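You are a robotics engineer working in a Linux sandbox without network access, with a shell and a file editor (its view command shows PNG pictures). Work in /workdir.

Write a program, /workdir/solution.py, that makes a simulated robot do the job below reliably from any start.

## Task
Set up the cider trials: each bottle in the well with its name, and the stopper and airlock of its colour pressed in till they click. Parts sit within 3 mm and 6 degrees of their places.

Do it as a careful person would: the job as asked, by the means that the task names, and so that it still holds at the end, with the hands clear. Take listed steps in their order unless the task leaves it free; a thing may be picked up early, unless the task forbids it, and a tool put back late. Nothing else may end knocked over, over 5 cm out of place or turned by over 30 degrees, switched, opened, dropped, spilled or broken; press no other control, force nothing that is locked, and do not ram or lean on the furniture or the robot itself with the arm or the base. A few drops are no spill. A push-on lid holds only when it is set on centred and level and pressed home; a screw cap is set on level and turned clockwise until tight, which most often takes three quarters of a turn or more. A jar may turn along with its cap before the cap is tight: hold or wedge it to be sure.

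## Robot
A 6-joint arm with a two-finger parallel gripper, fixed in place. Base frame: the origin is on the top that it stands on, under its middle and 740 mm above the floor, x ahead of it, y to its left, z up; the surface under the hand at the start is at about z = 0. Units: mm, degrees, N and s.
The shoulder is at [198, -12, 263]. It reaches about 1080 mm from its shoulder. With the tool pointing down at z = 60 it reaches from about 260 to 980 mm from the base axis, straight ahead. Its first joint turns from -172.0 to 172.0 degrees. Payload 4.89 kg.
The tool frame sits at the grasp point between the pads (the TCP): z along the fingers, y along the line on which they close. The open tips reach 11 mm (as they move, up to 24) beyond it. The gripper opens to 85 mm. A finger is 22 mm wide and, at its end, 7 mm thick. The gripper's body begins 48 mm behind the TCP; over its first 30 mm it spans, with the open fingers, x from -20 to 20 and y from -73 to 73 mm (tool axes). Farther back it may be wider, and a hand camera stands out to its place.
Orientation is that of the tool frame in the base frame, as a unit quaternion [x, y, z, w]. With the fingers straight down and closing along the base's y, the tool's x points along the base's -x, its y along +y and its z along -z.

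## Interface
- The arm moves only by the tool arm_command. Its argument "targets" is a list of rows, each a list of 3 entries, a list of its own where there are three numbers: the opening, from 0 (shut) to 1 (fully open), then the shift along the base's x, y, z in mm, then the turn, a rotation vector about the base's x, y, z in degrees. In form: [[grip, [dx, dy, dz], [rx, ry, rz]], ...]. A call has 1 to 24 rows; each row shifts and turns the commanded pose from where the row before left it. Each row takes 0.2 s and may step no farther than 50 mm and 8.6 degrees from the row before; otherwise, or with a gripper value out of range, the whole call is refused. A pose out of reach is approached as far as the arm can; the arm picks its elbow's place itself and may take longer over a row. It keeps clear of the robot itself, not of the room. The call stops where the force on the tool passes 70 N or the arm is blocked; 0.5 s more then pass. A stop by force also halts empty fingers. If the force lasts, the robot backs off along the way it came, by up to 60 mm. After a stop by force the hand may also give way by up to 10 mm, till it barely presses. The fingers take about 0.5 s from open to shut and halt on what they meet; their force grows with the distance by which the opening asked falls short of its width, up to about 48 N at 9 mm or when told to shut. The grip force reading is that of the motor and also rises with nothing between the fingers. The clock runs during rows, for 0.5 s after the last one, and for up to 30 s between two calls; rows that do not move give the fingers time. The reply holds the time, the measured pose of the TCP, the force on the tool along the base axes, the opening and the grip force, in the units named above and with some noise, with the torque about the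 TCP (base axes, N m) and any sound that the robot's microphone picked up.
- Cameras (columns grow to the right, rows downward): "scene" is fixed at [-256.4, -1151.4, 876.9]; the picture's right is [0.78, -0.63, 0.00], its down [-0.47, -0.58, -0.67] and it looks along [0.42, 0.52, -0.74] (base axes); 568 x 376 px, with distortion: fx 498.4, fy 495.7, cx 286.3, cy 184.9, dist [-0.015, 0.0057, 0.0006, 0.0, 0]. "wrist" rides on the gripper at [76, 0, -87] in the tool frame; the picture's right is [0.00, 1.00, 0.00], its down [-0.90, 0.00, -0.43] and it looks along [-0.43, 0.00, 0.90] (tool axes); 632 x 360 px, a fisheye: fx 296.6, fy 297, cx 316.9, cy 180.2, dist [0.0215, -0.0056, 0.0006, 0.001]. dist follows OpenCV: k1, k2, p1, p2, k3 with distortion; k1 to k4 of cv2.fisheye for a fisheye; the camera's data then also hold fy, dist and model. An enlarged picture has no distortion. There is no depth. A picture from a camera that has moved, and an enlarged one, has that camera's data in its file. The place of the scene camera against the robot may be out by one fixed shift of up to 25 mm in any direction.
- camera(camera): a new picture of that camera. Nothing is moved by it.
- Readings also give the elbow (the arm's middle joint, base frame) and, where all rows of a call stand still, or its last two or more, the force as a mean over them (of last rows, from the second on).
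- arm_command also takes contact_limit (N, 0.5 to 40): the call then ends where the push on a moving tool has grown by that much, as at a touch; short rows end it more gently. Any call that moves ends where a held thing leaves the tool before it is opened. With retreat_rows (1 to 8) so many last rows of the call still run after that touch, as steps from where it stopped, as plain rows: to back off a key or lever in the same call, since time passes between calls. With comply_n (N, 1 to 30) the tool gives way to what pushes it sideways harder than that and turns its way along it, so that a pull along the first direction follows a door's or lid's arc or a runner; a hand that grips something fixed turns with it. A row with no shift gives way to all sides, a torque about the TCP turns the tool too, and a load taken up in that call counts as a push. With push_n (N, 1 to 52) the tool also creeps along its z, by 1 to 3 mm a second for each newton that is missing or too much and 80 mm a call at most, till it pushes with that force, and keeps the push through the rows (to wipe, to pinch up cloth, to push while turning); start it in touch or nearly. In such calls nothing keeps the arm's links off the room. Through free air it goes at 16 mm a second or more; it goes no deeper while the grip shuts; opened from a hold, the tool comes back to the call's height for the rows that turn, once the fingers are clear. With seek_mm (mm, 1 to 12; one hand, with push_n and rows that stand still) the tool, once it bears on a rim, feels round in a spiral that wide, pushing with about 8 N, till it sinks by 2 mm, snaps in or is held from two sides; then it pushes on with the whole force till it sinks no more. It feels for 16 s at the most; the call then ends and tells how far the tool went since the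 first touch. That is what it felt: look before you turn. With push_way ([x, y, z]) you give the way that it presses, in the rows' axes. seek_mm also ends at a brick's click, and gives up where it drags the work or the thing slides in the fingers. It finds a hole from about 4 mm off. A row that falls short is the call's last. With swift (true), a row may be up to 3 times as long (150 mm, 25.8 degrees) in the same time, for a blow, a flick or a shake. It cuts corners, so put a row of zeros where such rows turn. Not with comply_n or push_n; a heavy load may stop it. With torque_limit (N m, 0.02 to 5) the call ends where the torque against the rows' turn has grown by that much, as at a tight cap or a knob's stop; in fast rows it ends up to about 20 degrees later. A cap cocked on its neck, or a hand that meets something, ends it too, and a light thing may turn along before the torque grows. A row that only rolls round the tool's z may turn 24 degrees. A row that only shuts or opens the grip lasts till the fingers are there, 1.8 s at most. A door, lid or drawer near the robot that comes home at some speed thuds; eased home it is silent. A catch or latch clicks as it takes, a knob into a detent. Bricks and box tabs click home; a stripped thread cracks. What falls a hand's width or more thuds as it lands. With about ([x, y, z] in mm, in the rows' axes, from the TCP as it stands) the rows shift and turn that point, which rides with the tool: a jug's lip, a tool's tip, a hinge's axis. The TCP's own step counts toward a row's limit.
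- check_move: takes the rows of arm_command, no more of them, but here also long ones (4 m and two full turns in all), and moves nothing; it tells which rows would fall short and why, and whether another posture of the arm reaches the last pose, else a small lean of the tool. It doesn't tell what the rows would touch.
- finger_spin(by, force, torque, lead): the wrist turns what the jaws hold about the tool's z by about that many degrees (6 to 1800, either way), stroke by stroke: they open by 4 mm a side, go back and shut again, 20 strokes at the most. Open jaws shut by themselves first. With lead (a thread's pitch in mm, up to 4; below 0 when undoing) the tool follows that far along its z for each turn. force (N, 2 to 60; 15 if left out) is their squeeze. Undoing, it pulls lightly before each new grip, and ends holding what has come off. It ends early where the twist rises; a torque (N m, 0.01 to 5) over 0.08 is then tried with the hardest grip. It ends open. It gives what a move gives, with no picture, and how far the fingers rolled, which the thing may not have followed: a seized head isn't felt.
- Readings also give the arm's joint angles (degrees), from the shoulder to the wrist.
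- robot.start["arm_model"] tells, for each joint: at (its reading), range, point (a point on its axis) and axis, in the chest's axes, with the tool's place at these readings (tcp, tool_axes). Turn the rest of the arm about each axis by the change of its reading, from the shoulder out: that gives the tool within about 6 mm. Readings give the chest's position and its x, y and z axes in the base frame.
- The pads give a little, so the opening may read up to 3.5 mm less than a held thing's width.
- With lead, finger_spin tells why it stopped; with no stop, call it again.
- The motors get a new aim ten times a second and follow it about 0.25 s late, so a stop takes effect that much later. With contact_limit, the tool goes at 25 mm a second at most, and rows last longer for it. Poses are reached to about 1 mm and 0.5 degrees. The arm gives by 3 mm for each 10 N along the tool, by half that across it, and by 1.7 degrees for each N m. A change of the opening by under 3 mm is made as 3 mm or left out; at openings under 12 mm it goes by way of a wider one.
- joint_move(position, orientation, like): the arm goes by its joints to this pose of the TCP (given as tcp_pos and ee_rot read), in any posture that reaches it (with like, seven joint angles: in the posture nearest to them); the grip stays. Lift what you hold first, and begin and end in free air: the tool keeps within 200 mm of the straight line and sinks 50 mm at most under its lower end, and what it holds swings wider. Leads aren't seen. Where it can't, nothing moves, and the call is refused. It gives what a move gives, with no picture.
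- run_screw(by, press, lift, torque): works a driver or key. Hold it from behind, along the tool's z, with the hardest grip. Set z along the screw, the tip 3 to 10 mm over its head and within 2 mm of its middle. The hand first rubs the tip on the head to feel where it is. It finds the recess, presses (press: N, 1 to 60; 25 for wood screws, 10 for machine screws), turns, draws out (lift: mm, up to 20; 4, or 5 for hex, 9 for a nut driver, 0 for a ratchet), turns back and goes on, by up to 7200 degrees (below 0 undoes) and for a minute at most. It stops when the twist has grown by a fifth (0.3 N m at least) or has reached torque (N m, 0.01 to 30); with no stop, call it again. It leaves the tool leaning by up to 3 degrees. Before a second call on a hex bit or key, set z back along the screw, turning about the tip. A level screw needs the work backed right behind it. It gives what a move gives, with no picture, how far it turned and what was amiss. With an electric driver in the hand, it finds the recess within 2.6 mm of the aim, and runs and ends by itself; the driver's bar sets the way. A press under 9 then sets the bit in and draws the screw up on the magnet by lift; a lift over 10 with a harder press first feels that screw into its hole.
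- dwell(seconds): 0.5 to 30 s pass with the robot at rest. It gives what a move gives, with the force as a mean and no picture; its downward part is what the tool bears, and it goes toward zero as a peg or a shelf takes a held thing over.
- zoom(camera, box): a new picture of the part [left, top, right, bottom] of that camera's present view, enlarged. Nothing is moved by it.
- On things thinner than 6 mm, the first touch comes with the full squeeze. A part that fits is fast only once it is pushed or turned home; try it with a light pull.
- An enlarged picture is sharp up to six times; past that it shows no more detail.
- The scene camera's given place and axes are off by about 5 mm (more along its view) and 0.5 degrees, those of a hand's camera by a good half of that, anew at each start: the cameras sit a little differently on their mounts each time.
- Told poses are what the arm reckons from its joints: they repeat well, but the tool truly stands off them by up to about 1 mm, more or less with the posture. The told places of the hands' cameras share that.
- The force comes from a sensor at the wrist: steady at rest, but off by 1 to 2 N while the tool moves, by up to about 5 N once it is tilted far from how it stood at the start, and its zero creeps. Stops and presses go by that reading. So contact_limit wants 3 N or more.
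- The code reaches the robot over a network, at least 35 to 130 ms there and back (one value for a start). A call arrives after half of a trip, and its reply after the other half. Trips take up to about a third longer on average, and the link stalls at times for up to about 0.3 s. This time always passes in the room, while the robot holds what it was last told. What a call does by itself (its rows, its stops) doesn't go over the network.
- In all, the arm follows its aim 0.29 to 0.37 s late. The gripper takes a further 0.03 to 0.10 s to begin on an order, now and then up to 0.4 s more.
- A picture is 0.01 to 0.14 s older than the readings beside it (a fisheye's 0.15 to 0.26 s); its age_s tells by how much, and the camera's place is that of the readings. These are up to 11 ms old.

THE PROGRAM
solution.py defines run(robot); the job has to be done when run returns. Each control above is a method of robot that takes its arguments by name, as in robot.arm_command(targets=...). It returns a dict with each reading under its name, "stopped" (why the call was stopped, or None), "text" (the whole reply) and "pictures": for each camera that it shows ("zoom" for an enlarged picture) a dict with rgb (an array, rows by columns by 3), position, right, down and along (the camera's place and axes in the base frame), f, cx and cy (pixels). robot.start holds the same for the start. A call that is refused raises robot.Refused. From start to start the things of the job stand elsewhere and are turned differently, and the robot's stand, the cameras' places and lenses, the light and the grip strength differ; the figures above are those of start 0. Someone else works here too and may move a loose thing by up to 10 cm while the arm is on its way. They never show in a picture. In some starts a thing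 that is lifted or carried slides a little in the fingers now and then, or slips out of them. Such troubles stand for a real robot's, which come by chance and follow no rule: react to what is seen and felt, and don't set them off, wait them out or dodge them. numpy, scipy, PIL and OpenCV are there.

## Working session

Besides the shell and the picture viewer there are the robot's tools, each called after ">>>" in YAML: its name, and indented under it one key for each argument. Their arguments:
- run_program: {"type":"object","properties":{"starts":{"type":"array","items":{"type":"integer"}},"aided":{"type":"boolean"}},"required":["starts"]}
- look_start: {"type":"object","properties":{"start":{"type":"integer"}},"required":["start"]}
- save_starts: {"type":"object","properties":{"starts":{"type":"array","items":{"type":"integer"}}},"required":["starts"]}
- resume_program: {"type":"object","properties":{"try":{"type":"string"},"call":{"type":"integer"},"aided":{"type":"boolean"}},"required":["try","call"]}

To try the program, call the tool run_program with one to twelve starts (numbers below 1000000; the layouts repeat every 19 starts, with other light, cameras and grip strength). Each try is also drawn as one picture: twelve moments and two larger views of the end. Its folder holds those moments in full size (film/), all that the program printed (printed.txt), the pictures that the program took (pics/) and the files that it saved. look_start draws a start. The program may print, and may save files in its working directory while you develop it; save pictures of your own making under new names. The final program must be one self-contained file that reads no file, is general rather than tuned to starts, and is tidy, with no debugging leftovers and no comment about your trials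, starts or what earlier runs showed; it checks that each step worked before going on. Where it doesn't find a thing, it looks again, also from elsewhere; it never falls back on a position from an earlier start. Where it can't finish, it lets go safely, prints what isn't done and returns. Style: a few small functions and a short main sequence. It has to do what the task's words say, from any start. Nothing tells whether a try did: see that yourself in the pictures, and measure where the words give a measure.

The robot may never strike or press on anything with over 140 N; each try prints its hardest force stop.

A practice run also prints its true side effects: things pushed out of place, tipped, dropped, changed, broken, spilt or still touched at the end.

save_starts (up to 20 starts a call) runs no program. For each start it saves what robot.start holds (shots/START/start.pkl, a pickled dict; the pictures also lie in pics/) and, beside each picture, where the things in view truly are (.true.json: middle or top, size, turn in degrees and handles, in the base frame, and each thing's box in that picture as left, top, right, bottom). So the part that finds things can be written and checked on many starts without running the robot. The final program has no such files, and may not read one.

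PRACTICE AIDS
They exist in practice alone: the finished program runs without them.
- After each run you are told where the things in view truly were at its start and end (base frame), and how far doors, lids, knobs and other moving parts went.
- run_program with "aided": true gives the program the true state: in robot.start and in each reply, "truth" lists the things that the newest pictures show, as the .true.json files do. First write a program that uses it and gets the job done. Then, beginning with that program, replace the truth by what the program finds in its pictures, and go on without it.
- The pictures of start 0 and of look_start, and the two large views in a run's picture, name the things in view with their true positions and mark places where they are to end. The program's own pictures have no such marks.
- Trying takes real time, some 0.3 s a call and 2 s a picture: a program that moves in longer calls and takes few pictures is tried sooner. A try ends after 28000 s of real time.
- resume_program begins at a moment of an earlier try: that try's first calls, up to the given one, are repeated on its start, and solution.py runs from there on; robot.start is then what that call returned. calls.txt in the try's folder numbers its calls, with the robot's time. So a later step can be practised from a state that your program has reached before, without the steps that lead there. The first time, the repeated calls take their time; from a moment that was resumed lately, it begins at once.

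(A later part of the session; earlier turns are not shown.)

```bash
cd /workdir && cat src/a_model.py
```

```text
"""Set up the cider trials: bottles into their wells, then the stoppers, then the airlocks.

Every part is a solid of revolution.  It is found by its colour and outline in pictures of the
hand camera, taken with a grasp that suits both its place and its seat, measured again in the
fingers, and put in by touch.  Units are mm, degrees and N; poses are 4 x 4 matrices.
"""
import copy
import itertools
from dataclasses import dataclass, replace
from functools import lru_cache, partial

import cv2
import numpy as np
from scipy.optimize import least_squares
from scipy.spatial.transform import Rotation

# ---------------------------------------------------------------- the things of the job

COLOURS = ("red", "yellow", "green")
UP = np.array([0.0, 0.0, 1.0])

RACK_TOP, WELL_FLOOR, WELL_RADIUS, RIM_RADIUS = 36.0, 8.0, 29.0, 34.0
WELLS = (-90.0, 0.0, 90.0)
PLATE_OFFSET, PLATE_HALF, PLATE_TOP = -53.0, (36.0, 13.0), 36.3
BOARD_HALF, BOARD_TOP = (85.0, 50.0), 6.0
BOSSES = [(x, *boss) for x in (-55.0, 0.0, 55.0)       # x, y, height, radius, radius of its hole
          for boss in ((25.0, 26.0, 12.0, 4.7), (-28.0, 12.0, 13.0, 9.5))]
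LEAFLET_HALF_WIDTH, LEAFLET_HEIGHT, LEAFLET_LEAN, LEAFLET_DEPTH = 210.0, 265.0, 134.0, 195.0


@dataclass(frozen=True)
class Kind:
    """A solid of revolution, measured along its axis from its middle."""
    name: str
    pieces: tuple       # convex pieces from the bottom up: (is coloured, (height, radius), ...)
    hole: tuple         # (height, radius) of the dark opening in its top, if it has one
    seat: float         # height of its middle above the table when it is home
    entry: float        # how far it goes into its seat

    @property
    def rings(self):
        return np.array([ring for piece in self.pieces for ring in piece[1:]])

    @property
    def half_length(self):
        return self.rings[-1, 0]


BOTTLE = Kind("bottle",
              ((False, (-67.5, 26), (-65.5, 28), (-57.5, 28)),
               (True, (-57.5, 28.1), (6.5, 28.1)),
               (False, (6.5, 28), (14, 28), (27, 24), (42, 12.8)),
               (False, (42, 12.7), (59.5, 12.7)),
               (False, (59.5, 14.2), (66.5, 14.2), (67.5, 13.2))),
              hole=(66.5, 9.0), seat=75.5, entry=28.0)
STOPPER = Kind("stopper",
               ((True, (-13, 7.5), (-9, 8.6), (1, 8.9)),
                (True, (1, 14.1), (12, 14.1), (13, 13.1))),
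               hole=(11.5, 4.1), seat=142.0, entry=14.0)
AIRLOCK = Kind("airlock",
               ((True, (-42, 2.7), (-40.5, 3.85), (-24, 3.85)),
                (True, (-24, 7), (-16, 15.5), (30, 15.5)),
                (True, (30, 16.9), (40, 16.9), (42, 15.3))),
               hole=(), seat=179.0, entry=18.0)
KINDS = (BOTTLE, STOPPER, AIRLOCK)


class Trouble(Exception):
    """A step did not work out."""


# ---------------------------------------------------------------- geometry

def unit(v):
    return v / np.maximum(np.linalg.norm(v, axis=-1, keepdims=True), 1e-9)


def angle(a, b):
    return np.degrees(np.arccos(np.clip(np.sum(unit(a) * unit(b), -1), -1, 1)))


def heading(degrees):
    a = np.radians(degrees)
    return np.stack([np.cos(a), np.sin(a), np.zeros_like(a)], -1)


def frame(origin, z, x=(0.8, 0.6, 0.001)):
    """The pose with this origin and z axis whose x axis is nearest to x."""
    origin, z, x = np.broadcast_arrays(origin, unit(np.asarray(z, float)), x)
    y = unit(np.cross(z, x))
    pose = np.zeros(z.shape[:-1] + (4, 4))
    pose[..., :3, :] = np.stack([np.cross(y, z), y, z, origin], -1)
    pose[..., 3, 3] = 1
    return pose


def turned(rotvec):
    pose = np.tile(np.eye(4), np.shape(rotvec)[:-1] + (1, 1))
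    pose[..., :3, :3] = Rotation.from_rotvec(rotvec, degrees=True).as_matrix()
    return pose


def shifted(pose, shift):
    shift = np.asarray(shift, float)
    moved = pose + np.zeros(shift.shape[:-1] + (1, 1))
    moved[..., :3, 3] += shift
    return moved


def apply(pose, points):
    return points @ np.swapaxes(pose[..., :3, :3], -1, -2) + pose[..., None, :3, 3]


def grid(*axes):
    return np.stack(np.meshgrid(*axes, indexing="ij"), -1).reshape(-1, len(axes)).astype(float)


def circle(radius, centre, count=16):
    return radius * heading(np.arange(count) * 360 / count) + centre


@lru_cache
def piece_points(piece):
    return np.vstack([circle(radius, height * UP, 48) for height, radius in piece[1:]])


def box_distance(points, low, high):
    out = np.maximum(np.subtract(low, points), points - high)
    return np.linalg.norm(np.maximum(out, 0), axis=-1) + np.minimum(out.max(-1), 0)


def round_distance(height, radial, rings):
    """Distance to a convex solid of revolution, from cylinder coordinates."""
    heights, radii = np.transpose(rings)
    along = np.maximum(heights[0] - height, height - heights[-1])
    across = radial - np.interp(height, heights, radii)
    return np.hypot(np.maximum(along, 0), np.maximum(across, 0)) + np.minimum(np.maximum(along, across), 0)


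@dataclass(frozen=True, eq=False)
class Part:
    """A bottle, stopper or airlock; the z axis of its pose points from its foot to its top."""
    kind: Kind
    colour: str
    pose: np.ndarray

    def __str__(self):
        return f"{self.colour} {self.kind.name}"

    @property
    def key(self):
        return self.kind, self.colour

    @property
    def centre(self):
        return self.pose[:3, 3]

    @property
    def axis(self):
        return self.pose[:3, 2]

    def at(self, pose):
        return replace(self, pose=pose)

    def surface(self):
        heights = np.linspace(-1, 1, int(self.kind.half_length / 6) + 2) * self.kind.half_length
        radii = np.interp(heights, *self.kind.rings.T)
        return apply(self.pose, np.vstack([circle(r, h * UP, 8) for h, r in zip(heights, radii)]))

    def distance(self, points):
        offset = points - self.centre
        span = np.linalg.norm(offset, axis=-1)
        distance = span - self.kind.half_length - 8
        near = distance < 80
        height = offset[near] @ self.axis
        radial = np.sqrt(np.maximum(span[near] ** 2 - height ** 2, 0))
        distance[near] = np.min([round_distance(height, radial, p[1:]) for p in self.kind.pieces], 0)
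        return distance


def rack_distance(p):
    block = box_distance(p, (-135, -70, -50), (135, 45, RACK_TOP))
    flange = box_distance(p, (-150, -70, -50), (150, 45, 6))
    from_well = np.hypot(np.min([abs(p[..., 0] - x) for x in WELLS], 0), p[..., 1])
    well = np.minimum(WELL_RADIUS - from_well, p[..., 2] - WELL_FLOOR)
    return np.minimum(np.maximum(block, well), flange)


def board_distance(p):
    distance = box_distance(p, (*np.negative(BOARD_HALF), -50), (*BOARD_HALF, BOARD_TOP))
    near = distance < 60
    bosses = [round_distance(p[near, 2], np.hypot(p[near, 0] - x, p[near, 1] - y), ((-50, radius), (top, radius)))
              for x, y, top, radius, _ in BOSSES]
    distance[near] = np.min([distance[near], *bosses], 0)
    return distance


def leaflet_distance(p):
    """The leaflet leans back towards +y from its front edge; the wall lies behind it."""
    face = (p[..., 2] * LEAFLET_LEAN - p[..., 1] * LEAFLET_HEIGHT) / np.hypot(LEAFLET_LEAN, LEAFLET_HEIGHT)
    box = box_distance(p, (-LEAFLET_HALF_WIDTH, 0, -50), (LEAFLET_HALF_WIDTH, LEAFLET_DEPTH, LEAFLET_HEIGHT))
    return np.minimum(np.maximum(face, box) - 4, LEAFLET_DEPTH + 20 - p[..., 1])


def stand_distance(p):
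    mast = np.hypot(p[..., 0] + 85, p[..., 1] + 175) - 38
    return np.minimum(mast, box_distance(p, (-135, -240, -50), (150, 115, 100)))


SHAPES = {"rack": rack_distance, "board": board_distance, "leaflet": leaflet_distance}


@dataclass(frozen=True)
class World:
    """What is known to stand on the table."""
    fixtures: dict      # poses by name
    parts: dict         # parts by key
    wells: dict         # place of each colour's well along the rack
    floor: float = 0.0

    def home(self, kind, colour):
        well = apply(self.fixtures["rack"], np.array([[self.wells[colour], 0, kind.seat]]))[0]
        return Part(kind, colour, frame(well, UP))

    def changed(self, add=(), drop=()):
        parts = {**self.parts, **{part.key: part for part in add}}
        gone = [part.key for part in drop]
        return replace(self, parts={key: part for key, part in parts.items() if key not in gone})

    def distance(self, points):
        distance = np.minimum(points[..., 2] - self.floor, stand_distance(points))
        for name, pose in self.fixtures.items():
            distance = np.minimum(distance, SHAPES[name]((points - pose[:3, 3]) @ pose[:3, :3]))
        for part in self.parts.values():
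            distance = np.minimum(distance, part.distance(points))
        return distance

    def hides(self, points, eye):
        """Whether something stands between the eye and each of the points."""
        steps = np.array([5, 10, 16, 24, 33, 45, 60, 80, 100, 125, 150, 180, 210, 240])[:, None]
        sight = (eye - points)[..., None, :]
        reach = np.minimum(steps, np.linalg.norm(sight, axis=-1, keepdims=True))
        return (self.distance(points[..., None, :] + reach * unit(sight)) < 0).any(-1)


# ---------------------------------------------------------------- the arm's shape and reach

SHOULDER = np.array([60.0, 0.0, 263.0])
UPPER_ARM, FOREARM, SIDE_OFFSET, WRIST_LINK, TOOL_LENGTH = 425.0, 392.0, 134.0, 100.0, 242.0
JOINT_RANGE = np.array([[-165, -60, 8, -60, 20, -170], [165, 108, 157, 265, 160, 170]], float)
CAMERA = frame(np.array([76.0, 0.0, -87.0]), (-0.43, 0.0, 0.903), (0.0, 1.0, 0.0))
TIP, FULL_OPENING = 24.0, 85.0
CRUISE_HEIGHT, LIFTS = 130.0, (0, 40, 80, 125, 175, 230, 300)


def forward(joints):
    """The tool's pose, and the arm as balls (centres, radii), for these joint angles."""
    q = np.radians(np.moveaxis(joints, -1, 0))[..., None]
    out = heading(joints[..., 0])
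    side = np.cross(UP, out)
    pitch = q[1] + q[2] - q[3]
    elbow = SHOULDER + UPPER_ARM * (np.sin(q[1]) * out + np.cos(q[1]) * UP)
    wrist = elbow + FOREARM * (np.sin(q[1] + q[2]) * out + np.cos(q[1] + q[2]) * UP)
    link = np.cos(pitch) * out - np.sin(pitch) * UP
    z = np.cos(q[4]) * side + np.sin(q[4]) * np.cross(side, link)
    x = -np.cos(q[5]) * link - np.sin(q[5]) * np.cross(z, link)
    knee = wrist + SIDE_OFFSET * side
    hub = knee + WRIST_LINK * link
    balls = [(elbow + (wrist - elbow) * t + 7 * side, 42) for t in np.linspace(0.1, 1, 10)]
    balls += [(elbow + y * side, 60) for y in (15, 80, 145)]
    balls += [(elbow + (SHOULDER - elbow) * t + 138 * side, 56) for t in (0.15, 0.3, 0.45)]
    balls += [(wrist - 12 * side, 46), (wrist + 65 * side, 44), (knee - 18 * link, 48), (knee + 45 * link, 44),
              (hub - 18 * z, 48), (hub + 45 * z, 44)]
    centres, radii = zip(*balls)
    return frame(hub + TOOL_LENGTH * z, z, x), np.stack(centres, -2), np.array(radii, float)


def inverse(pose):
    """The joint angles for tool poses, in the posture that the arm starts in; NaN if out of reach."""
    x, y, z, tcp = np.moveaxis(pose[..., :3, :], -1, 0)
    hub = tcp - TOOL_LENGTH * z - SHOULDER
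    with np.errstate(invalid="ignore"):
        pan = np.arctan2(hub[..., 1], hub[..., 0]) - np.arcsin(SIDE_OFFSET / np.hypot(hub[..., 0], hub[..., 1]))
        out = heading(np.degrees(pan))
        pitch = np.arctan2(-np.sum(z * out, -1), -z[..., 2])
        link = np.cos(pitch)[..., None] * out - np.sin(pitch)[..., None] * UP
        wrist = hub - WRIST_LINK * link
        ahead, height = np.sum(wrist * out, -1), wrist[..., 2]
        bend = np.arccos((ahead ** 2 + height ** 2 - UPPER_ARM ** 2 - FOREARM ** 2) / (2 * UPPER_ARM * FOREARM))
        lift = np.arctan2(ahead, height) - np.arctan2(FOREARM * np.sin(bend), UPPER_ARM + FOREARM * np.cos(bend))
        swing = np.arccos(np.sum(z * np.cross(UP, out), -1))
    roll = np.arctan2(np.sum(y * link, -1), -np.sum(x * link, -1))
    joints = np.degrees(np.stack([pan, lift, bend, lift + bend - pitch, swing, roll], -1))
    valid = np.all((joints > JOINT_RANGE[0]) & (joints < JOINT_RANGE[1]), -1) & (ahead > 140)
    return np.where(valid[..., None], joints, np.nan)


def tip_reach(opening):
    return np.interp(opening, (28, 42, 56, FULL_OPENING), (TIP, 23, 20.5, 11))


def hand_balls(opening):
    """The hand as rows of (x, y, z, radius) in the tool frame, a margin included for its bulk."""
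    inner, tip = opening / 2, tip_reach(opening)
    finger = np.vstack([grid((-11, -4, 4, 11), (inner, inner + 7.5), tip - np.array([0, 8, 18, 28, 37]), [0]),
                        grid((-7, 7), [inner + 13], tip - np.array([6, 18, 30]), [0]),
                        grid((-6, 6), [inner + 15], [tip - 48], [15]),
                        [[0, inner / 2 + 38, -48, 15], [0, inner / 5 + 52, -70, 15], [0, 20, -72, 26]]])
    body = [[82, 0, -97, 28], [55, 0, -112, 14], [0, 0, -105, 42], [0, 0, -135, 42], [0, 0, -165, 44],
            [-38, 0, -92, 20], [-38, 0, -115, 20]]
    return np.vstack([body, finger, finger * (1, -1, 1, 1)])


def clearance(world, joints, opening, held=None):
    """Least gap between the world and the arm, the hand and what it holds; -inf where out of reach."""
    gaps = np.full(joints.shape[:-1], -np.inf)
    valid = ~np.isnan(joints[..., 0])
    tool, centres, radii = forward(joints[valid])
    balls = hand_balls(opening)
    if held is not None:
        balls = np.vstack([balls, np.pad(held.surface(), ((0, 0), (0, 1)))])
    hand = apply(tool, balls[:, :3])
    camera_to_forearm = np.linalg.norm(hand[:, :1] - centres[:, :10], axis=-1).min(-1) - 75
    gaps[valid] = np.minimum.reduce([(world.distance(hand) - balls[:, 3]).min(-1), camera_to_forearm,
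                                     (world.distance(centres) - radii - 6).min(-1)])
    return gaps


def raised(joints, lift):
    """The posture with the hand higher by about this much, leaning as before."""
    pose = forward(joints)[0]
    inward = unit((SHOULDER - pose[:3, 3]) * (1, 1, 0))
    options = inverse(shifted(pose, lift * UP + np.outer((0, 25, 50, 100, 160, -50, -100), inward)))
    return next((q for q in options if not np.isnan(q[0])), joints)


def find_route(world, start, goal, opening, held=None):
    """Postures from start to goal with free ways between them, above the bottles if possible; or None."""
    def free(a, b, floor=0):
        way = np.linspace(a, b, int(np.abs(b - a).max() / 1.5) + 2)
        gaps = clearance(replace(world, floor=floor), way, opening, held)
        from_ends = np.abs(way[:, None] - (start, goal)).max(-1)
        return np.all(gaps >= np.minimum((ends - 3 + from_ends).min(1), margin))

    ends = clearance(world, np.array([start, goal]), opening, held)
    for floor, margin in ((CRUISE_HEIGHT, 22), (0, 22), (0, 8)):
        ups, downs = ([q for q in (raised(end, lift) for lift in LIFTS) if free(q, q, floor) and free(end, q)][:4]
                      for end in (start, goal))
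        for bend, (up, down) in itertools.product((False, True), itertools.product(ups, downs)):
            middle = [np.clip((up + down) / 2, (-100, -5, 50, 60, 50, -170), 170)] if bend else []
            stops = [up, *middle, down]
            if all(free(a, b, floor) for a, b in zip(stops, stops[1:])):
                return [start, *stops, goal]
    return None
```

```bash
cd /workdir && cat src/b_vision.py
```

```text
# ---------------------------------------------------------------- pictures

def ramp(value, low, high):
    return np.clip((value - low) / (high - low), 0, 1)


def blur(image, sigma):
    return cv2.GaussianBlur(image, (0, 0), sigma)


def wood_tone(rgb):
    """Logarithm of the table's colour, from a picture that the table fills for the most part."""
    logs = np.log(rgb.reshape(-1, 3) + 6.0)
    green, blue = logs[:, 1] - logs[:, 0], logs[:, 2] - logs[:, 0]
    return np.median(logs[(blue < -0.5) & (green > 0.55 * blue) & (logs[:, 0] > 4.2)], 0)


def colour_maps(rgb, wood):
    """Maps of what each pixel looks like, judged against the wood so that the light doesn't matter."""
    logs = np.log(blur(rgb.astype(np.float32), 0.7) + 6)
    green, blue = logs[..., 1] - logs[..., 0], logs[..., 2] - logs[..., 0]
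    wood_green, wood_blue = (wood[1:] - wood[0]).astype(np.float32)
    hue = green - blue * wood_green / wood_blue
    light = logs[..., 1] - np.float32(wood[1])
    greenish = ramp(green, -0.13, -0.01)
    maps = {"red": ramp(-hue, 0.17, 0.32) * ramp(light - 1.8 * hue, -1.2, -0.8),
            "yellow": ramp(hue + 0.06 * np.minimum(light + 0.4, 0), 0.03, 0.11) * ramp(-blue, 0.45, 0.8) * (1 - greenish),
            "green": ramp(hue, 0.1, 0.22) * greenish * ramp(logs[..., 1], 2.5, 3.0),
            "white": ramp(blue / wood_blue, 0.62, 0.45) * ramp(light, -0.3, 0.0),
            "dark": ramp(light, -0.35, -0.9), "shine": light, "shade": -light}
    core = ramp(abs(hue) / (cv2.dilate(abs(hue), np.ones((5, 5))) + 0.01), 0.25, 0.55)
    maps.update({colour: maps[colour] * core for colour in COLOURS})
    woody = ramp(abs(hue), 0.14, 0.08) * ramp(blue / wood_blue, 0.5, 0.65)
    maps["coloured"] = np.maximum.reduce([maps[colour] for colour in COLOURS])
    maps["knobbly"] = ramp(blur(np.maximum(light - blur(light, 2.5), 0) * cv2.erode(woody, None), 3), 0.01, 0.06)
    return maps


class View:
    """An undistorted picture and the place that it was taken from."""

    def __init__(self, picture, wood=None, mount=np.eye(4), free_below=np.inf):
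        self.rgb, self.focal = picture["rgb"], picture["f"]
        self.middle = np.array([picture["cx"], picture["cy"]])
        self.told = frame(np.asarray(picture["position"]), picture["along"], picture["right"])
        self.mount, self.smooth = mount, blur(self.rgb.astype(np.float32), 0.8)
        self.maps = colour_maps(self.rgb, wood_tone(self.rgb) if wood is None else wood)
        self.size = np.array([self.rgb.shape[1], min(self.rgb.shape[0], self.middle[1] + free_below * self.focal)])

    @property
    def eye(self):
        return (self.told @ self.mount)[:3, 3]

    def project(self, points):
        pose = self.told @ self.mount
        local = (points - pose[:3, 3]) @ pose[:3, :3]
        return self.middle + self.focal * local[..., :2] / np.maximum(local[..., 2:], 1)

    def scale(self, points):
        """Pixels to the millimetre at these points."""
        return self.focal / np.maximum((points - self.eye) @ self.told[:3, 2], 20)

    def shows(self, pixels):
        return np.all((pixels >= 0) & (pixels < self.size - 1), -1)

    def without(self, name, bodies):
        """The same view with these convex bodies blanked out in one map."""
        view = copy.copy(self)
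        view.maps = {**self.maps, name: self.maps[name].copy()}
        for points in bodies:
            if np.all((points - self.eye) @ self.told[:3, 2] > 30):
                cv2.fillConvexPoly(view.maps[name], cv2.convexHull(np.int32(self.project(points).round())), 0)
        return view

    def sample(self, name, points):
        """The map's values at these points, and whether the picture shows them."""
        pixels = self.project(points)
        seen = self.shows(pixels)
        column, row = np.moveaxis(np.where(seen[..., None], pixels + 0.5, 0).astype(int), -1, 0)
        return self.maps[name][row, column] * seen, seen


def mean_over(views, name, points):
    values, seen = np.sum([view.sample(name, points) for view in views], 0)
    return values / np.maximum(seen, 1)


# ---------------------------------------------------------------- searching pictures for a shape

SEARCH_ORDER = (BOTTLE, AIRLOCK, STOPPER)


def best_guesses(score, guesses, spread, count):
    """Climbs from the best distinct guesses (rows of place and direction); gives them best first."""
    marks = np.concatenate([score(batch) for batch in np.array_split(guesses, len(guesses) // 4000 + 1)])
    starts = []
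    while len(starts) < count and marks.max() > -np.inf:
        starts.append(guesses[np.argmax(marks)])
        alike = (np.linalg.norm(guesses[:, :3] - starts[-1][:3], axis=1) < 3 * spread[0])
        marks[alike & (guesses[:, 3:] @ starts[-1][3:] > 0.6)] = -np.inf
    best, random = np.array(starts), np.random.default_rng(0)
    for step in 0.78 ** np.arange(10):
        trials = best[:, None] + step * np.array(spread) * random.normal(size=(len(best), 60, 6))
        trials[:, 0], trials[..., 3:] = best, unit(trials[..., 3:])
        marks = score(trials.reshape(-1, 6)).reshape(len(best), -1)
        best = trials[np.arange(len(best)), marks.argmax(1)]
    order = np.argsort(-marks.max(1))
    return best[order], marks.max(1)[order]


def plate_corners(x, margin=0.0):
    return grid((-1, 1), (-1, 1), [0]) * (*np.add(PLATE_HALF, margin), 0) + (x, PLATE_OFFSET, PLATE_TOP)


def plate_points(x):
    return grid(x + np.array([-32, -16, 0, 16, 32]), PLATE_OFFSET + np.array([-9, 9]), [RACK_TOP])


def leaflet_points(across, up):
    return grid(across, up) @ np.array([[1, 0, 0], [0, LEAFLET_LEAN / LEAFLET_HEIGHT, 1]])


# Looks of the fixtures in their own frames: (map, weight, points).
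LOOKS = {
    "rack": [("coloured", 1.0, np.vstack([plate_points(x) for x in WELLS])),
             ("coloured", -0.7, grid((-133, -45, 45, 133), (-53, -25, 25), [RACK_TOP])),
             ("dark", 0.5, np.vstack([circle(16, (x, 0, RACK_TOP), 5) for x in WELLS])),
             ("white", -1.0, grid((-110, -40, 40, 110), (-100, 75), [0]))],
    "leaflet": [("white", 0.6, leaflet_points(np.linspace(-203, 203, 12), (6, 60, 130, 200, 255))),
                ("white", 0.4, leaflet_points(np.linspace(-204, 204, 14), [5])),
                ("white", -0.6, grid(np.linspace(-200, 200, 12), (-6, -25), [0])),
                ("white", -0.4, leaflet_points((-230, -216, 216, 230), (5, 25, 50)))],
    "board": [("knobbly", 0.7, np.array([boss[:3] for boss in BOSSES])),
              ("knobbly", -0.3, grid((-115, -60, 0, 60, 115), (-75, 75), [0])),
              ("shine", 0.8, np.vstack([circle((r + hole) / 2, (x, y, z), 5) for x, y, z, r, hole in BOSSES])),
              ("dark", 0.5, np.array([boss[:3] for boss in BOSSES[::2]])),
              ("dark", -0.6, grid((-80, -27, 27, 80), (-45, 0, 45), [BOARD_TOP]))],
}


def find_fixture(name, views, around, span, step):
    """The pose of the rack, the leaflet or the board near a point, and how well it matches."""
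    def score(guesses, looks=LOOKS[name]):
        poses = frame(guesses[:, :3], UP, guesses[:, 3:])
        return sum(weight * mean_over(views, look, apply(poses, points)).mean(1) for look, weight, points in looks)

    reach = np.arange(-span, span + 1, step)
    spots = grid(around[0] + reach, around[1] + reach, [0], np.arange(0, 360, 10))
    guesses = np.hstack([spots[:, :3], heading(spots[:, 3])])
    look, _, points = LOOKS[name][0]
    rough = score(guesses, [(look, 1, points[::len(points) // 6])])
    best, marks = best_guesses(score, guesses[np.argsort(-rough)[:6000]], (step / 2, step / 2, 0, 0.07, 0.07, 0), 16)
    return frame(best[0, :3], UP, best[0, 3:]), marks[0]


def well_colours(views, rack):
    """Which well has which name, told by the colour of its plate."""
    match = {(colour, x): mean_over(views, colour, apply(rack, plate_points(x))).mean()
             for colour in COLOURS for x in WELLS}
    order = max(itertools.permutations(WELLS), key=lambda xs: sum(match[pair] for pair in zip(COLOURS, xs)))
    return dict(zip(COLOURS, order))


@lru_cache
def stencils(kind):
    """For each 10 degrees of viewing angle: points and weights, + on the part's colour and - beside it."""
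    size, count, random = 100, 70, np.random.default_rng(0)
    points, weights = np.zeros((19, 2 * count, 3)), np.zeros((19, 2 * count))
    discs = [(h, np.interp(h, *np.transpose(rings)), 1 + coloured) for coloured, *rings in kind.pieces
             for h in np.arange(rings[0][0], rings[-1][0], 0.5)]
    discs += [(kind.half_length, kind.hole[1], 1)] if kind.hole else []
    for index, view_angle in enumerate(np.radians(np.arange(0, 181, 10))):
        cos, sin = np.cos(view_angle), np.sin(view_angle)
        paint, depth = np.zeros((2, 2 * size, 2 * size), np.float32)
        for h, r, value in sorted(discs, key=lambda disc: disc[0] * cos):
            for image, grow, fill in ((paint, 0, value), (depth, 7, h * cos)):
                axes = (round(r * abs(cos) + grow), round(r + grow))
                cv2.ellipse(image, (round(size + h * sin), size), axes, 0, 0, 360, float(fill), -1)
        inside = cv2.erode((paint == 2).astype(np.uint8), None) > 0
        gap = cv2.distanceTransform((paint != 2).astype(np.uint8), cv2.DIST_L2, 3)
        if inside.sum() > 150:
            rows, columns = np.hstack([np.array(np.nonzero(area))[:, random.choice(area.sum(), count, False)]
                                       for area in (inside, (gap > 1) & (gap < 6.5))])
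            points[index] = np.column_stack([columns - size, rows - size, depth[rows, columns]])
            weights[index] = np.repeat([1, -1], count) / count
    return points, weights


def lowest_point(kind, centres, axes):
    heights, radii = kind.rings.T
    upright = axes[:, 2:]
    return centres[:, 2] + (heights * upright - radii * np.sqrt(np.maximum(1 - upright ** 2, 0))).min(1)


def likeness(kind, colour, views, guesses):
    """How well a part at each guess would explain the colour in the pictures, 1 at the most."""
    points, weights = stencils(kind)
    centres, axes = guesses[:, :3], guesses[:, 3:]
    total, count = 0, 0.25
    for view in views:
        toward = unit(view.eye - centres)
        index = np.round(angle(toward, axes) / 10).astype(int)
        values, seen = view.sample(colour, apply(frame(centres, toward, axes + 1e-4), points[index]))
        counts = (seen.mean(1) > 0.9) & (weights[index, 0] > 0)
        total, count = total + counts * np.sum(values * weights[index], 1), count + counts
    return total / count


def resting_guesses(kind, spots):
    """Each spot with the part upright, upside down, leaning and lying in all directions."""
    tilts = (0, 90) if kind is BOTTLE else (0, 50, 90, 130, 180)
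    axes = np.array([np.sin(np.radians(tilt)) * heading(yaw) + np.cos(np.radians(tilt)) * UP
                     for tilt in tilts for yaw in (np.arange(0.0, 360, 30) if tilt % 180 else np.zeros(1))])
    guesses = np.hstack([np.repeat(spots, len(axes), 0), np.tile(axes, (len(spots), 1))])
    floor = lowest_point(kind, guesses[:, :3], guesses[:, 3:])
    return guesses[(floor > -8) & (floor < RACK_TOP + 8)]


def likely_spots(kind, colour, views, around, span):
    """Points near a place that every picture shows in the part's colour, or as a bottle's glass."""
    reach = np.arange(-span, span + 1, 7)
    spots = grid(around[0] + reach, around[1] + reach, (15, 25, 36, 48))
    if kind is not BOTTLE:
        return spots[mean_over(views, colour, spots) > 0.5]
    upright = grid(around[0] + reach, around[1] + reach, [kind.half_length])
    labels = spots[(spots[:, 2] == 25) & (mean_over(views, colour, spots) > 0.5)][::3]
    lying = (labels[:, None] + circle(25, 3 * UP, 6)).reshape(-1, 3)
    return np.vstack([upright[mean_over(views, "dark", upright + 45 * UP) > 0.6], lying])


def same_colour(kind, colour, world):
    """Known bodies that could be mistaken for the part: its name plate and the larger parts of its colour."""
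    bodies = [apply(world.fixtures["rack"], plate_corners(world.wells[colour], 1.5))]
    for other in SEARCH_ORDER[:SEARCH_ORDER.index(kind)]:
        if (other, colour) in world.parts:
            pose = world.parts[other, colour].pose
            bodies += [apply(pose, piece_points(piece)) for piece in other.pieces if piece[0]]
    return bodies


def guess_part(kind, colour, views, world, around, span):
    """Likely places of a part near a point, best first, each with its mark."""
    def score(guesses):
        centres, axes = guesses[:, :3], guesses[:, 3:]
        floor = lowest_point(kind, centres, axes)
        intrusion = np.maximum(kind.rings[:, 1].max() - 4 - world.distance(centres), 0)
        mark = likeness(kind, colour, views, guesses) - 0.03 * intrusion - np.maximum(0.002 * floor, -0.02 * floor)
        if kind is BOTTLE:
            glass = mean_over(views, "dark", centres[:, None] + np.array([[28], [45], [60]]) * axes[:, None])
            mark += 0.5 * (glass.mean(1) - 1) - 0.6 * abs(axes[:, 2]) * np.hypot(axes[:, 0], axes[:, 1])
        return mark

    spots = likely_spots(kind, colour, views, around, span)
    guesses = resting_guesses(kind, spots[world.distance(spots) > 8])
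    if not len(guesses):
        return []
    best, marks = best_guesses(score, guesses, (5, 5, 3, 0.2, 0.2, 0.2), 10)
    return [(Part(kind, colour, frame(guess[:3], guess[3:])), mark) for guess, mark in zip(best, marks)]
```

```bash
cd /workdir && cat src/c_fit.py src/d_arm.py
```

```text
# ---------------------------------------------------------------- fitting an outline to a picture's edges

def motion(step):
    """The pose that shifts by the first three numbers and turns by the last three."""
    return shifted(turned(step[..., 3:]), step[..., :3])


def rim(view, points):
    """The boundary of a convex body as the view sees it: points on it and their outward directions."""
    pixels = view.project(points)
    order = cv2.convexHull(pixels.astype(np.float32), returnPoints=False)[:, 0]
    order = np.append(order, order[0])
    sides = np.diff(pixels[order], axis=0)
    run = np.r_[0, np.cumsum(np.linalg.norm(sides, axis=1))]
    along = np.arange(0.5, run[-1], max(1.5 * view.scale(points[0]), 2))
    spots = np.column_stack([np.interp(along, run, column) for column in points[order].T])
    return spots, unit(sides[np.searchsorted(run, along) - 1] @ ((0, -1), (1, 0)))


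def part_outline(part, view):
    """The part's silhouette and its opening as stretches of (look inside, points, outward directions)."""
    rims = [rim(view, apply(part.pose, piece_points(piece))) for piece in part.kind.pieces]
    stretches = []
    for piece, (points, normals) in zip(part.kind.pieces, rims):
        beside = view.project(points) + 0.6 * view.scale(part.centre) * normals
        free = np.all([np.sum((beside[:, None] - view.project(others)) * outward, -1).max(1) > 0
                       for others, outward in rims], 0)
        stretches.append((part.colour if piece[0] else "shade", points[free], normals[free]))
    if part.kind.hole and angle(part.axis, view.eye - part.centre) < 48:
        height, radius = part.kind.hole
        stretches.append(("shade", *rim(view, apply(part.pose, circle(radius, height * UP, 48)))))
    return stretches


def fixture_outline(name, wells, pose, view):
    """The flat markings and faces by which a fixture is measured."""
    if name == "rack":
        faces = [(colour, plate_corners(x)) for colour, x in wells.items()]
        faces += [("shine", circle(RIM_RADIUS, (x, 0, PLATE_TOP), 64)) for x in WELLS]
    elif name == "board":
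        faces = [("shine", grid((-1, 1), (-1, 1), [1]) * (*BOARD_HALF, BOARD_TOP))]
        for x, y, top, radius, hole in BOSSES:
            faces += [("shine", circle(radius, (x, y, top), 32)), ("shade", circle(hole, (x, y, top), 32))]
    else:
        faces = [("white", leaflet_points((-LEAFLET_HALF_WIDTH, LEAFLET_HALF_WIDTH), (1, 120)))]
    faces = [(look, apply(pose, points)) for look, points in faces]
    return [(look, *rim(view, points)) for look, points in faces if view.scale(points).max() < view.focal / 60]


def crossings(view, look, points, normals, reach):
    """Edges with this look on their inner side: which point each is near, its offset in mm, its strength."""
    scale = view.scale(points)
    stride = max(scale.mean() / 3, 1)
    count = int(reach * scale.mean() / stride) + 4
    steps = np.arange(-count, count + 1) * stride
    spots = (view.project(points)[:, None] + steps[:, None] * normals[:, None]).astype(np.float32)
    rgb, inside = (cv2.remap(image, spots, None, cv2.INTER_LINEAR, borderMode=cv2.BORDER_REPLICATE)
                   for image in (view.smooth, view.maps[look]))
    slope = np.linalg.norm(rgb[:, 2:] - rgb[:, :-2], axis=-1)
    before, here, after = slope[:, 1:-3], slope[:, 2:-2], slope[:, 3:-1]
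    strength = (ramp(here / (np.linalg.norm(rgb[:, 3:-3], axis=-1) + 40), 0.02, 0.16) * (here > before) * (here >= after)
                * ramp(inside[:, :-6] + inside[:, 1:-5] - inside[:, 5:-1] - inside[:, 6:], 0.2, 0.9))
    offset = steps[3:-3] + stride * (before - after) / np.minimum(2 * (before + after) - 4 * here, -1e-6)
    index, step = np.nonzero(strength)
    return index, offset[index, step] / scale[index], strength[index, step]


def sensitivity(view, points, normals, pivot):
    """How far each point moves along its normal for a motion of the thing and for one of the camera."""
    camera = view.told @ view.mount
    local = apply(np.linalg.inv(camera), points)
    push = np.column_stack([normals, -np.sum(normals * local[:, :2], 1) / local[:, 2]])
    pull, lever = push @ camera[:3, :3].T @ pivot[:3, :3], apply(np.linalg.inv(pivot), points)
    return np.hstack([pull, np.radians(np.cross(lever, pull)), -push, -np.radians(np.cross(local, push))])


def gather_edges(views, outline, pose, pivot, world, reach):
    slopes, edges, count = [np.zeros((0, 12))], [np.zeros((3, 0))], 0
    for view in views:
        for look, points, normals in outline(pose, view):
            seen = view.shows(view.project(points)) & ~world.hides(points, view.eye)
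            if seen.any():
                index, offset, strength = crossings(view, look, points[seen], normals[seen], reach)
                slopes.append(sensitivity(view, points[seen], normals[seen], pivot))
                edges.append([index + count, offset, strength])
                count += seen.sum()
    index, offset, strength = np.hstack(edges)
    return np.vstack(slopes), index.astype(int), offset, strength


def fit_outline(views, outline, pose, world, spread, reach, pivot=None, mount_spread=(1e-3,) * 6):
    """Moves the pose, and the camera on its mount, till the outline lies on edges.

    The spreads say how far each may plausibly move (mm and degrees, in the pivot's axes).
    Gives the new pose and the share of the visible outline that lies on an edge.
    """
    pivot = pose if pivot is None else pivot
    first, mount, state = np.linalg.inv(pivot) @ pose, views[0].mount, np.zeros(12)
    stiffness = 1 / np.r_[spread, mount_spread] ** 2
    for width in np.geomspace(reach / 2, 0.5, 7):
        slopes, index, offset, strength = gather_edges(views, outline, pose, pivot @ motion(state[:6]), world, 3 * width)
        step = np.zeros(12)
        for _ in range(4):
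            pull = strength * np.exp(-0.5 * ((offset - (slopes @ step)[index]) / width) ** 2)
            total, moment = (np.bincount(index, values, len(slopes)) for values in (pull, pull * offset))
            trust = 1 / (total + 0.2) / (1 + width ** 2)
            step = np.linalg.solve(slopes.T * total * trust @ slopes + np.diag(stiffness),
                                   slopes.T @ (moment * trust) - stiffness * state)
        state += step
        pose = pivot @ motion(state[:6]) @ first
        for view in views:
            view.mount = mount @ motion(state[6:])
    return pose, np.sum(total > 0.15) / (len(slopes) + 10)


def fit_part(part, views, world, spread=(10, 10, 10, 20, 20, 20), reach=6, pivot=None):
    pose, support = fit_outline(views, lambda pose, view: part_outline(part.at(pose), view),
                                part.pose, world.changed(drop=[part]), spread, reach, pivot)
    return part.at(pose), support


def fit_fixture(name, pose, views, world, reach=10, **options):
    others = replace(world, fixtures={key: value for key, value in world.fixtures.items() if key != name})
    return fit_outline(views, partial(fixture_outline, name, world.wells), pose, others,
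                       (20, 20, 0.7, 0.2, 0.2, 5), reach, **options)


def find_part(kind, colour, views, world, around, span):
    """The place near a point that best explains both colour and edges: (part, mark), 1 at the most."""
    world = world.changed(drop=[Part(kind, colour, None)])
    blanked = [view.without(colour, same_colour(kind, colour, world)) for view in views]
    guesses = guess_part(kind, colour, blanked, world, around, span)
    best = None, 0
    for guess, mark in guesses:
        if mark > max(guesses[0][1] - 0.2, 0.2):
            part, support = fit_part(guess, views, world)
            hovering = np.clip(world.distance(part.surface()).min() - 3, 0, 10)
            colouring = likeness(kind, colour, blanked, np.r_[part.centre, part.axis][None])[0]
            best = max(best, (part, (support + colouring) / 2 - 0.012 * hovering), key=lambda pair: pair[1])
    return best


# ---------------------------------------------------------------- driving the arm and its camera

STILL = np.zeros((1, 6))
AIM = 20.0      # what is looked at lies this far above the camera's axis, clear of the fingers


def difference(start, end):
    """The shift and the turn that lead from one pose to the other."""
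    turn = Rotation.from_matrix(end[..., :3, :3] @ np.swapaxes(start[..., :3, :3], -1, -2))
    return np.concatenate([end[..., :3, 3] - start[..., :3, 3], turn.as_rotvec(degrees=True)], -1)


def rows_needed(steps, stride=46.0):
    return np.maximum(np.linalg.norm(steps[..., :3], axis=-1) / stride, np.linalg.norm(steps[..., 3:], axis=-1) / 8)


def split(step, stride=46.0):
    count = int(rows_needed(step, stride)) + 1
    return np.tile(step / count, (count, 1))


class Arm:
    """The arm with its hand camera, and what they last reported."""

    def __init__(self, robot):
        self.robot, self.opening, self.clicks = robot, FULL_OPENING, 0
        self.lens = robot.camera(camera="wrist")["pictures"]["wrist"]
        self.note(robot.start)

    def note(self, reply):
        self.pose = shifted(turned(Rotation.from_quat(reply["ee_rot"]).as_rotvec(degrees=True)), reply["tcp_pos"])
        self.joints = np.delete(reply["joint angles"], 2)
        self.force = np.array(reply.get("mean force", reply["contact_force"]))
        self.width = reply["gripper_width"]
        self.clicks += "snap" in str(reply.get("heard"))

    def send(self, steps, **options):
        """Runs the steps; tells whether they ran to their end."""
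        rows = [[self.opening / FULL_OPENING, step[:3].tolist(), step[3:].tolist()] for step in steps]
        for first in range(0, len(rows), 24):
            reply = self.robot.arm_command(targets=rows[first:first + 24], **options)
            self.note(reply)
            if reply["stopped"] or "out of reach" in reply["text"]:
                return False
        return True

    def rest(self, rows=3):
        self.send(np.repeat(STILL, rows, 0))

    def set_jaws(self, opening):
        self.opening = float(np.clip(opening, 0, FULL_OPENING))
        self.rest()

    def move(self, pose, stride=46.0, **options):
        """Goes straight to the pose; tells whether it got there."""
        return self.send(np.vstack([split(difference(self.pose, pose), stride), STILL]), **options)

    def settle(self, pose):
        """Goes straight to a pose in free air and trims what is left."""
        for _ in range(3):
            if not self.move(pose, 25):
                raise Trouble("the hand was stopped")
            if np.abs(difference(self.pose, pose)).max() < 0.5:
                return

    def follow(self, route):
        poses = [self.pose]
        for start, end in zip(route, route[1:]):
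            fine = forward(np.linspace(start, end, 21))[0]
            count = int(np.ceil(20 * rows_needed(difference(fine[:-1], fine[1:])).max() - 0.01))
            poses += list(forward(np.linspace(start, end, count + 1))[0][1:])
        steps = [split(difference(a, b), 49) for a, b in zip(poses, poses[1:])]
        if not self.send(np.vstack(steps + [STILL])):
            raise Trouble("the arm was stopped on its way")

    def picture(self, point, radius):
        """An enlarged picture of the hand camera that shows a ball round the point."""
        camera = self.pose @ CAMERA
        x, y, z = (point - camera[:3, 3]) @ camera[:3, :3]
        off_axis = np.arctan2(np.hypot(x, y), z) * unit(np.array([x, y]))
        middle = np.array([self.lens["cx"], self.lens["cy"]]) + self.lens["f"] * off_axis
        half = max(self.lens["f"] * np.arctan(radius / np.linalg.norm((x, y, z))), 40)
        size = np.array(self.lens["rgb"].shape[1::-1])
        box = np.r_[np.clip(middle - half, 0, size - 40), np.clip(middle + half, 40, size)]
        return self.robot.zoom(camera="wrist", box=[int(edge) for edge in box])["pictures"]["zoom"]


def vantage_points(world, joints, points, distance, wanted=UP, right=None, apart=()):
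    """Postures, best first, from which the camera sees the points from about the wanted direction."""
    centre = points.mean(0)
    leans = grid(*[np.arange(-60, 61, 10)] * 2)
    directions = unit(np.column_stack([np.tan(np.radians(leans)), np.ones(len(leans))]))
    eyes = centre + distance * directions
    cost = angle(directions, wanted) + 120 * world.hides(points, eyes[:, None]).mean(1)
    for eye in apart:
        cost += 4 * np.maximum(32 - angle(directions, eye - centre), 0)
    rights = heading(np.arange(0.0, 360, 20))
    cameras = frame(eyes[:, None], -directions[:, None], rights) @ turned((-AIM, 0, 0))
    postures = inverse(cameras @ np.linalg.inv(CAMERA))
    cost = cost[:, None] + 0.1 * np.abs(postures - joints).max(-1) + (0 if right is None else 0.4 * angle(rights, right))
    best = np.argsort(cost, axis=None)[:np.isfinite(cost).sum()][:900]
    postures, eyes = postures.reshape(-1, 6)[best], eyes[best // len(rights)]
    _, balls, radii = forward(postures)
    sight = np.linspace(eyes, centre, 12, axis=1)[:, 1:, None]
    unblocked = (np.linalg.norm(sight - balls[:, None], axis=-1) - radii).min((1, 2)) > 35
    return postures[unblocked & (clearance(replace(world, floor=CRUISE_HEIGHT), postures, FULL_OPENING) > 24)]
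```

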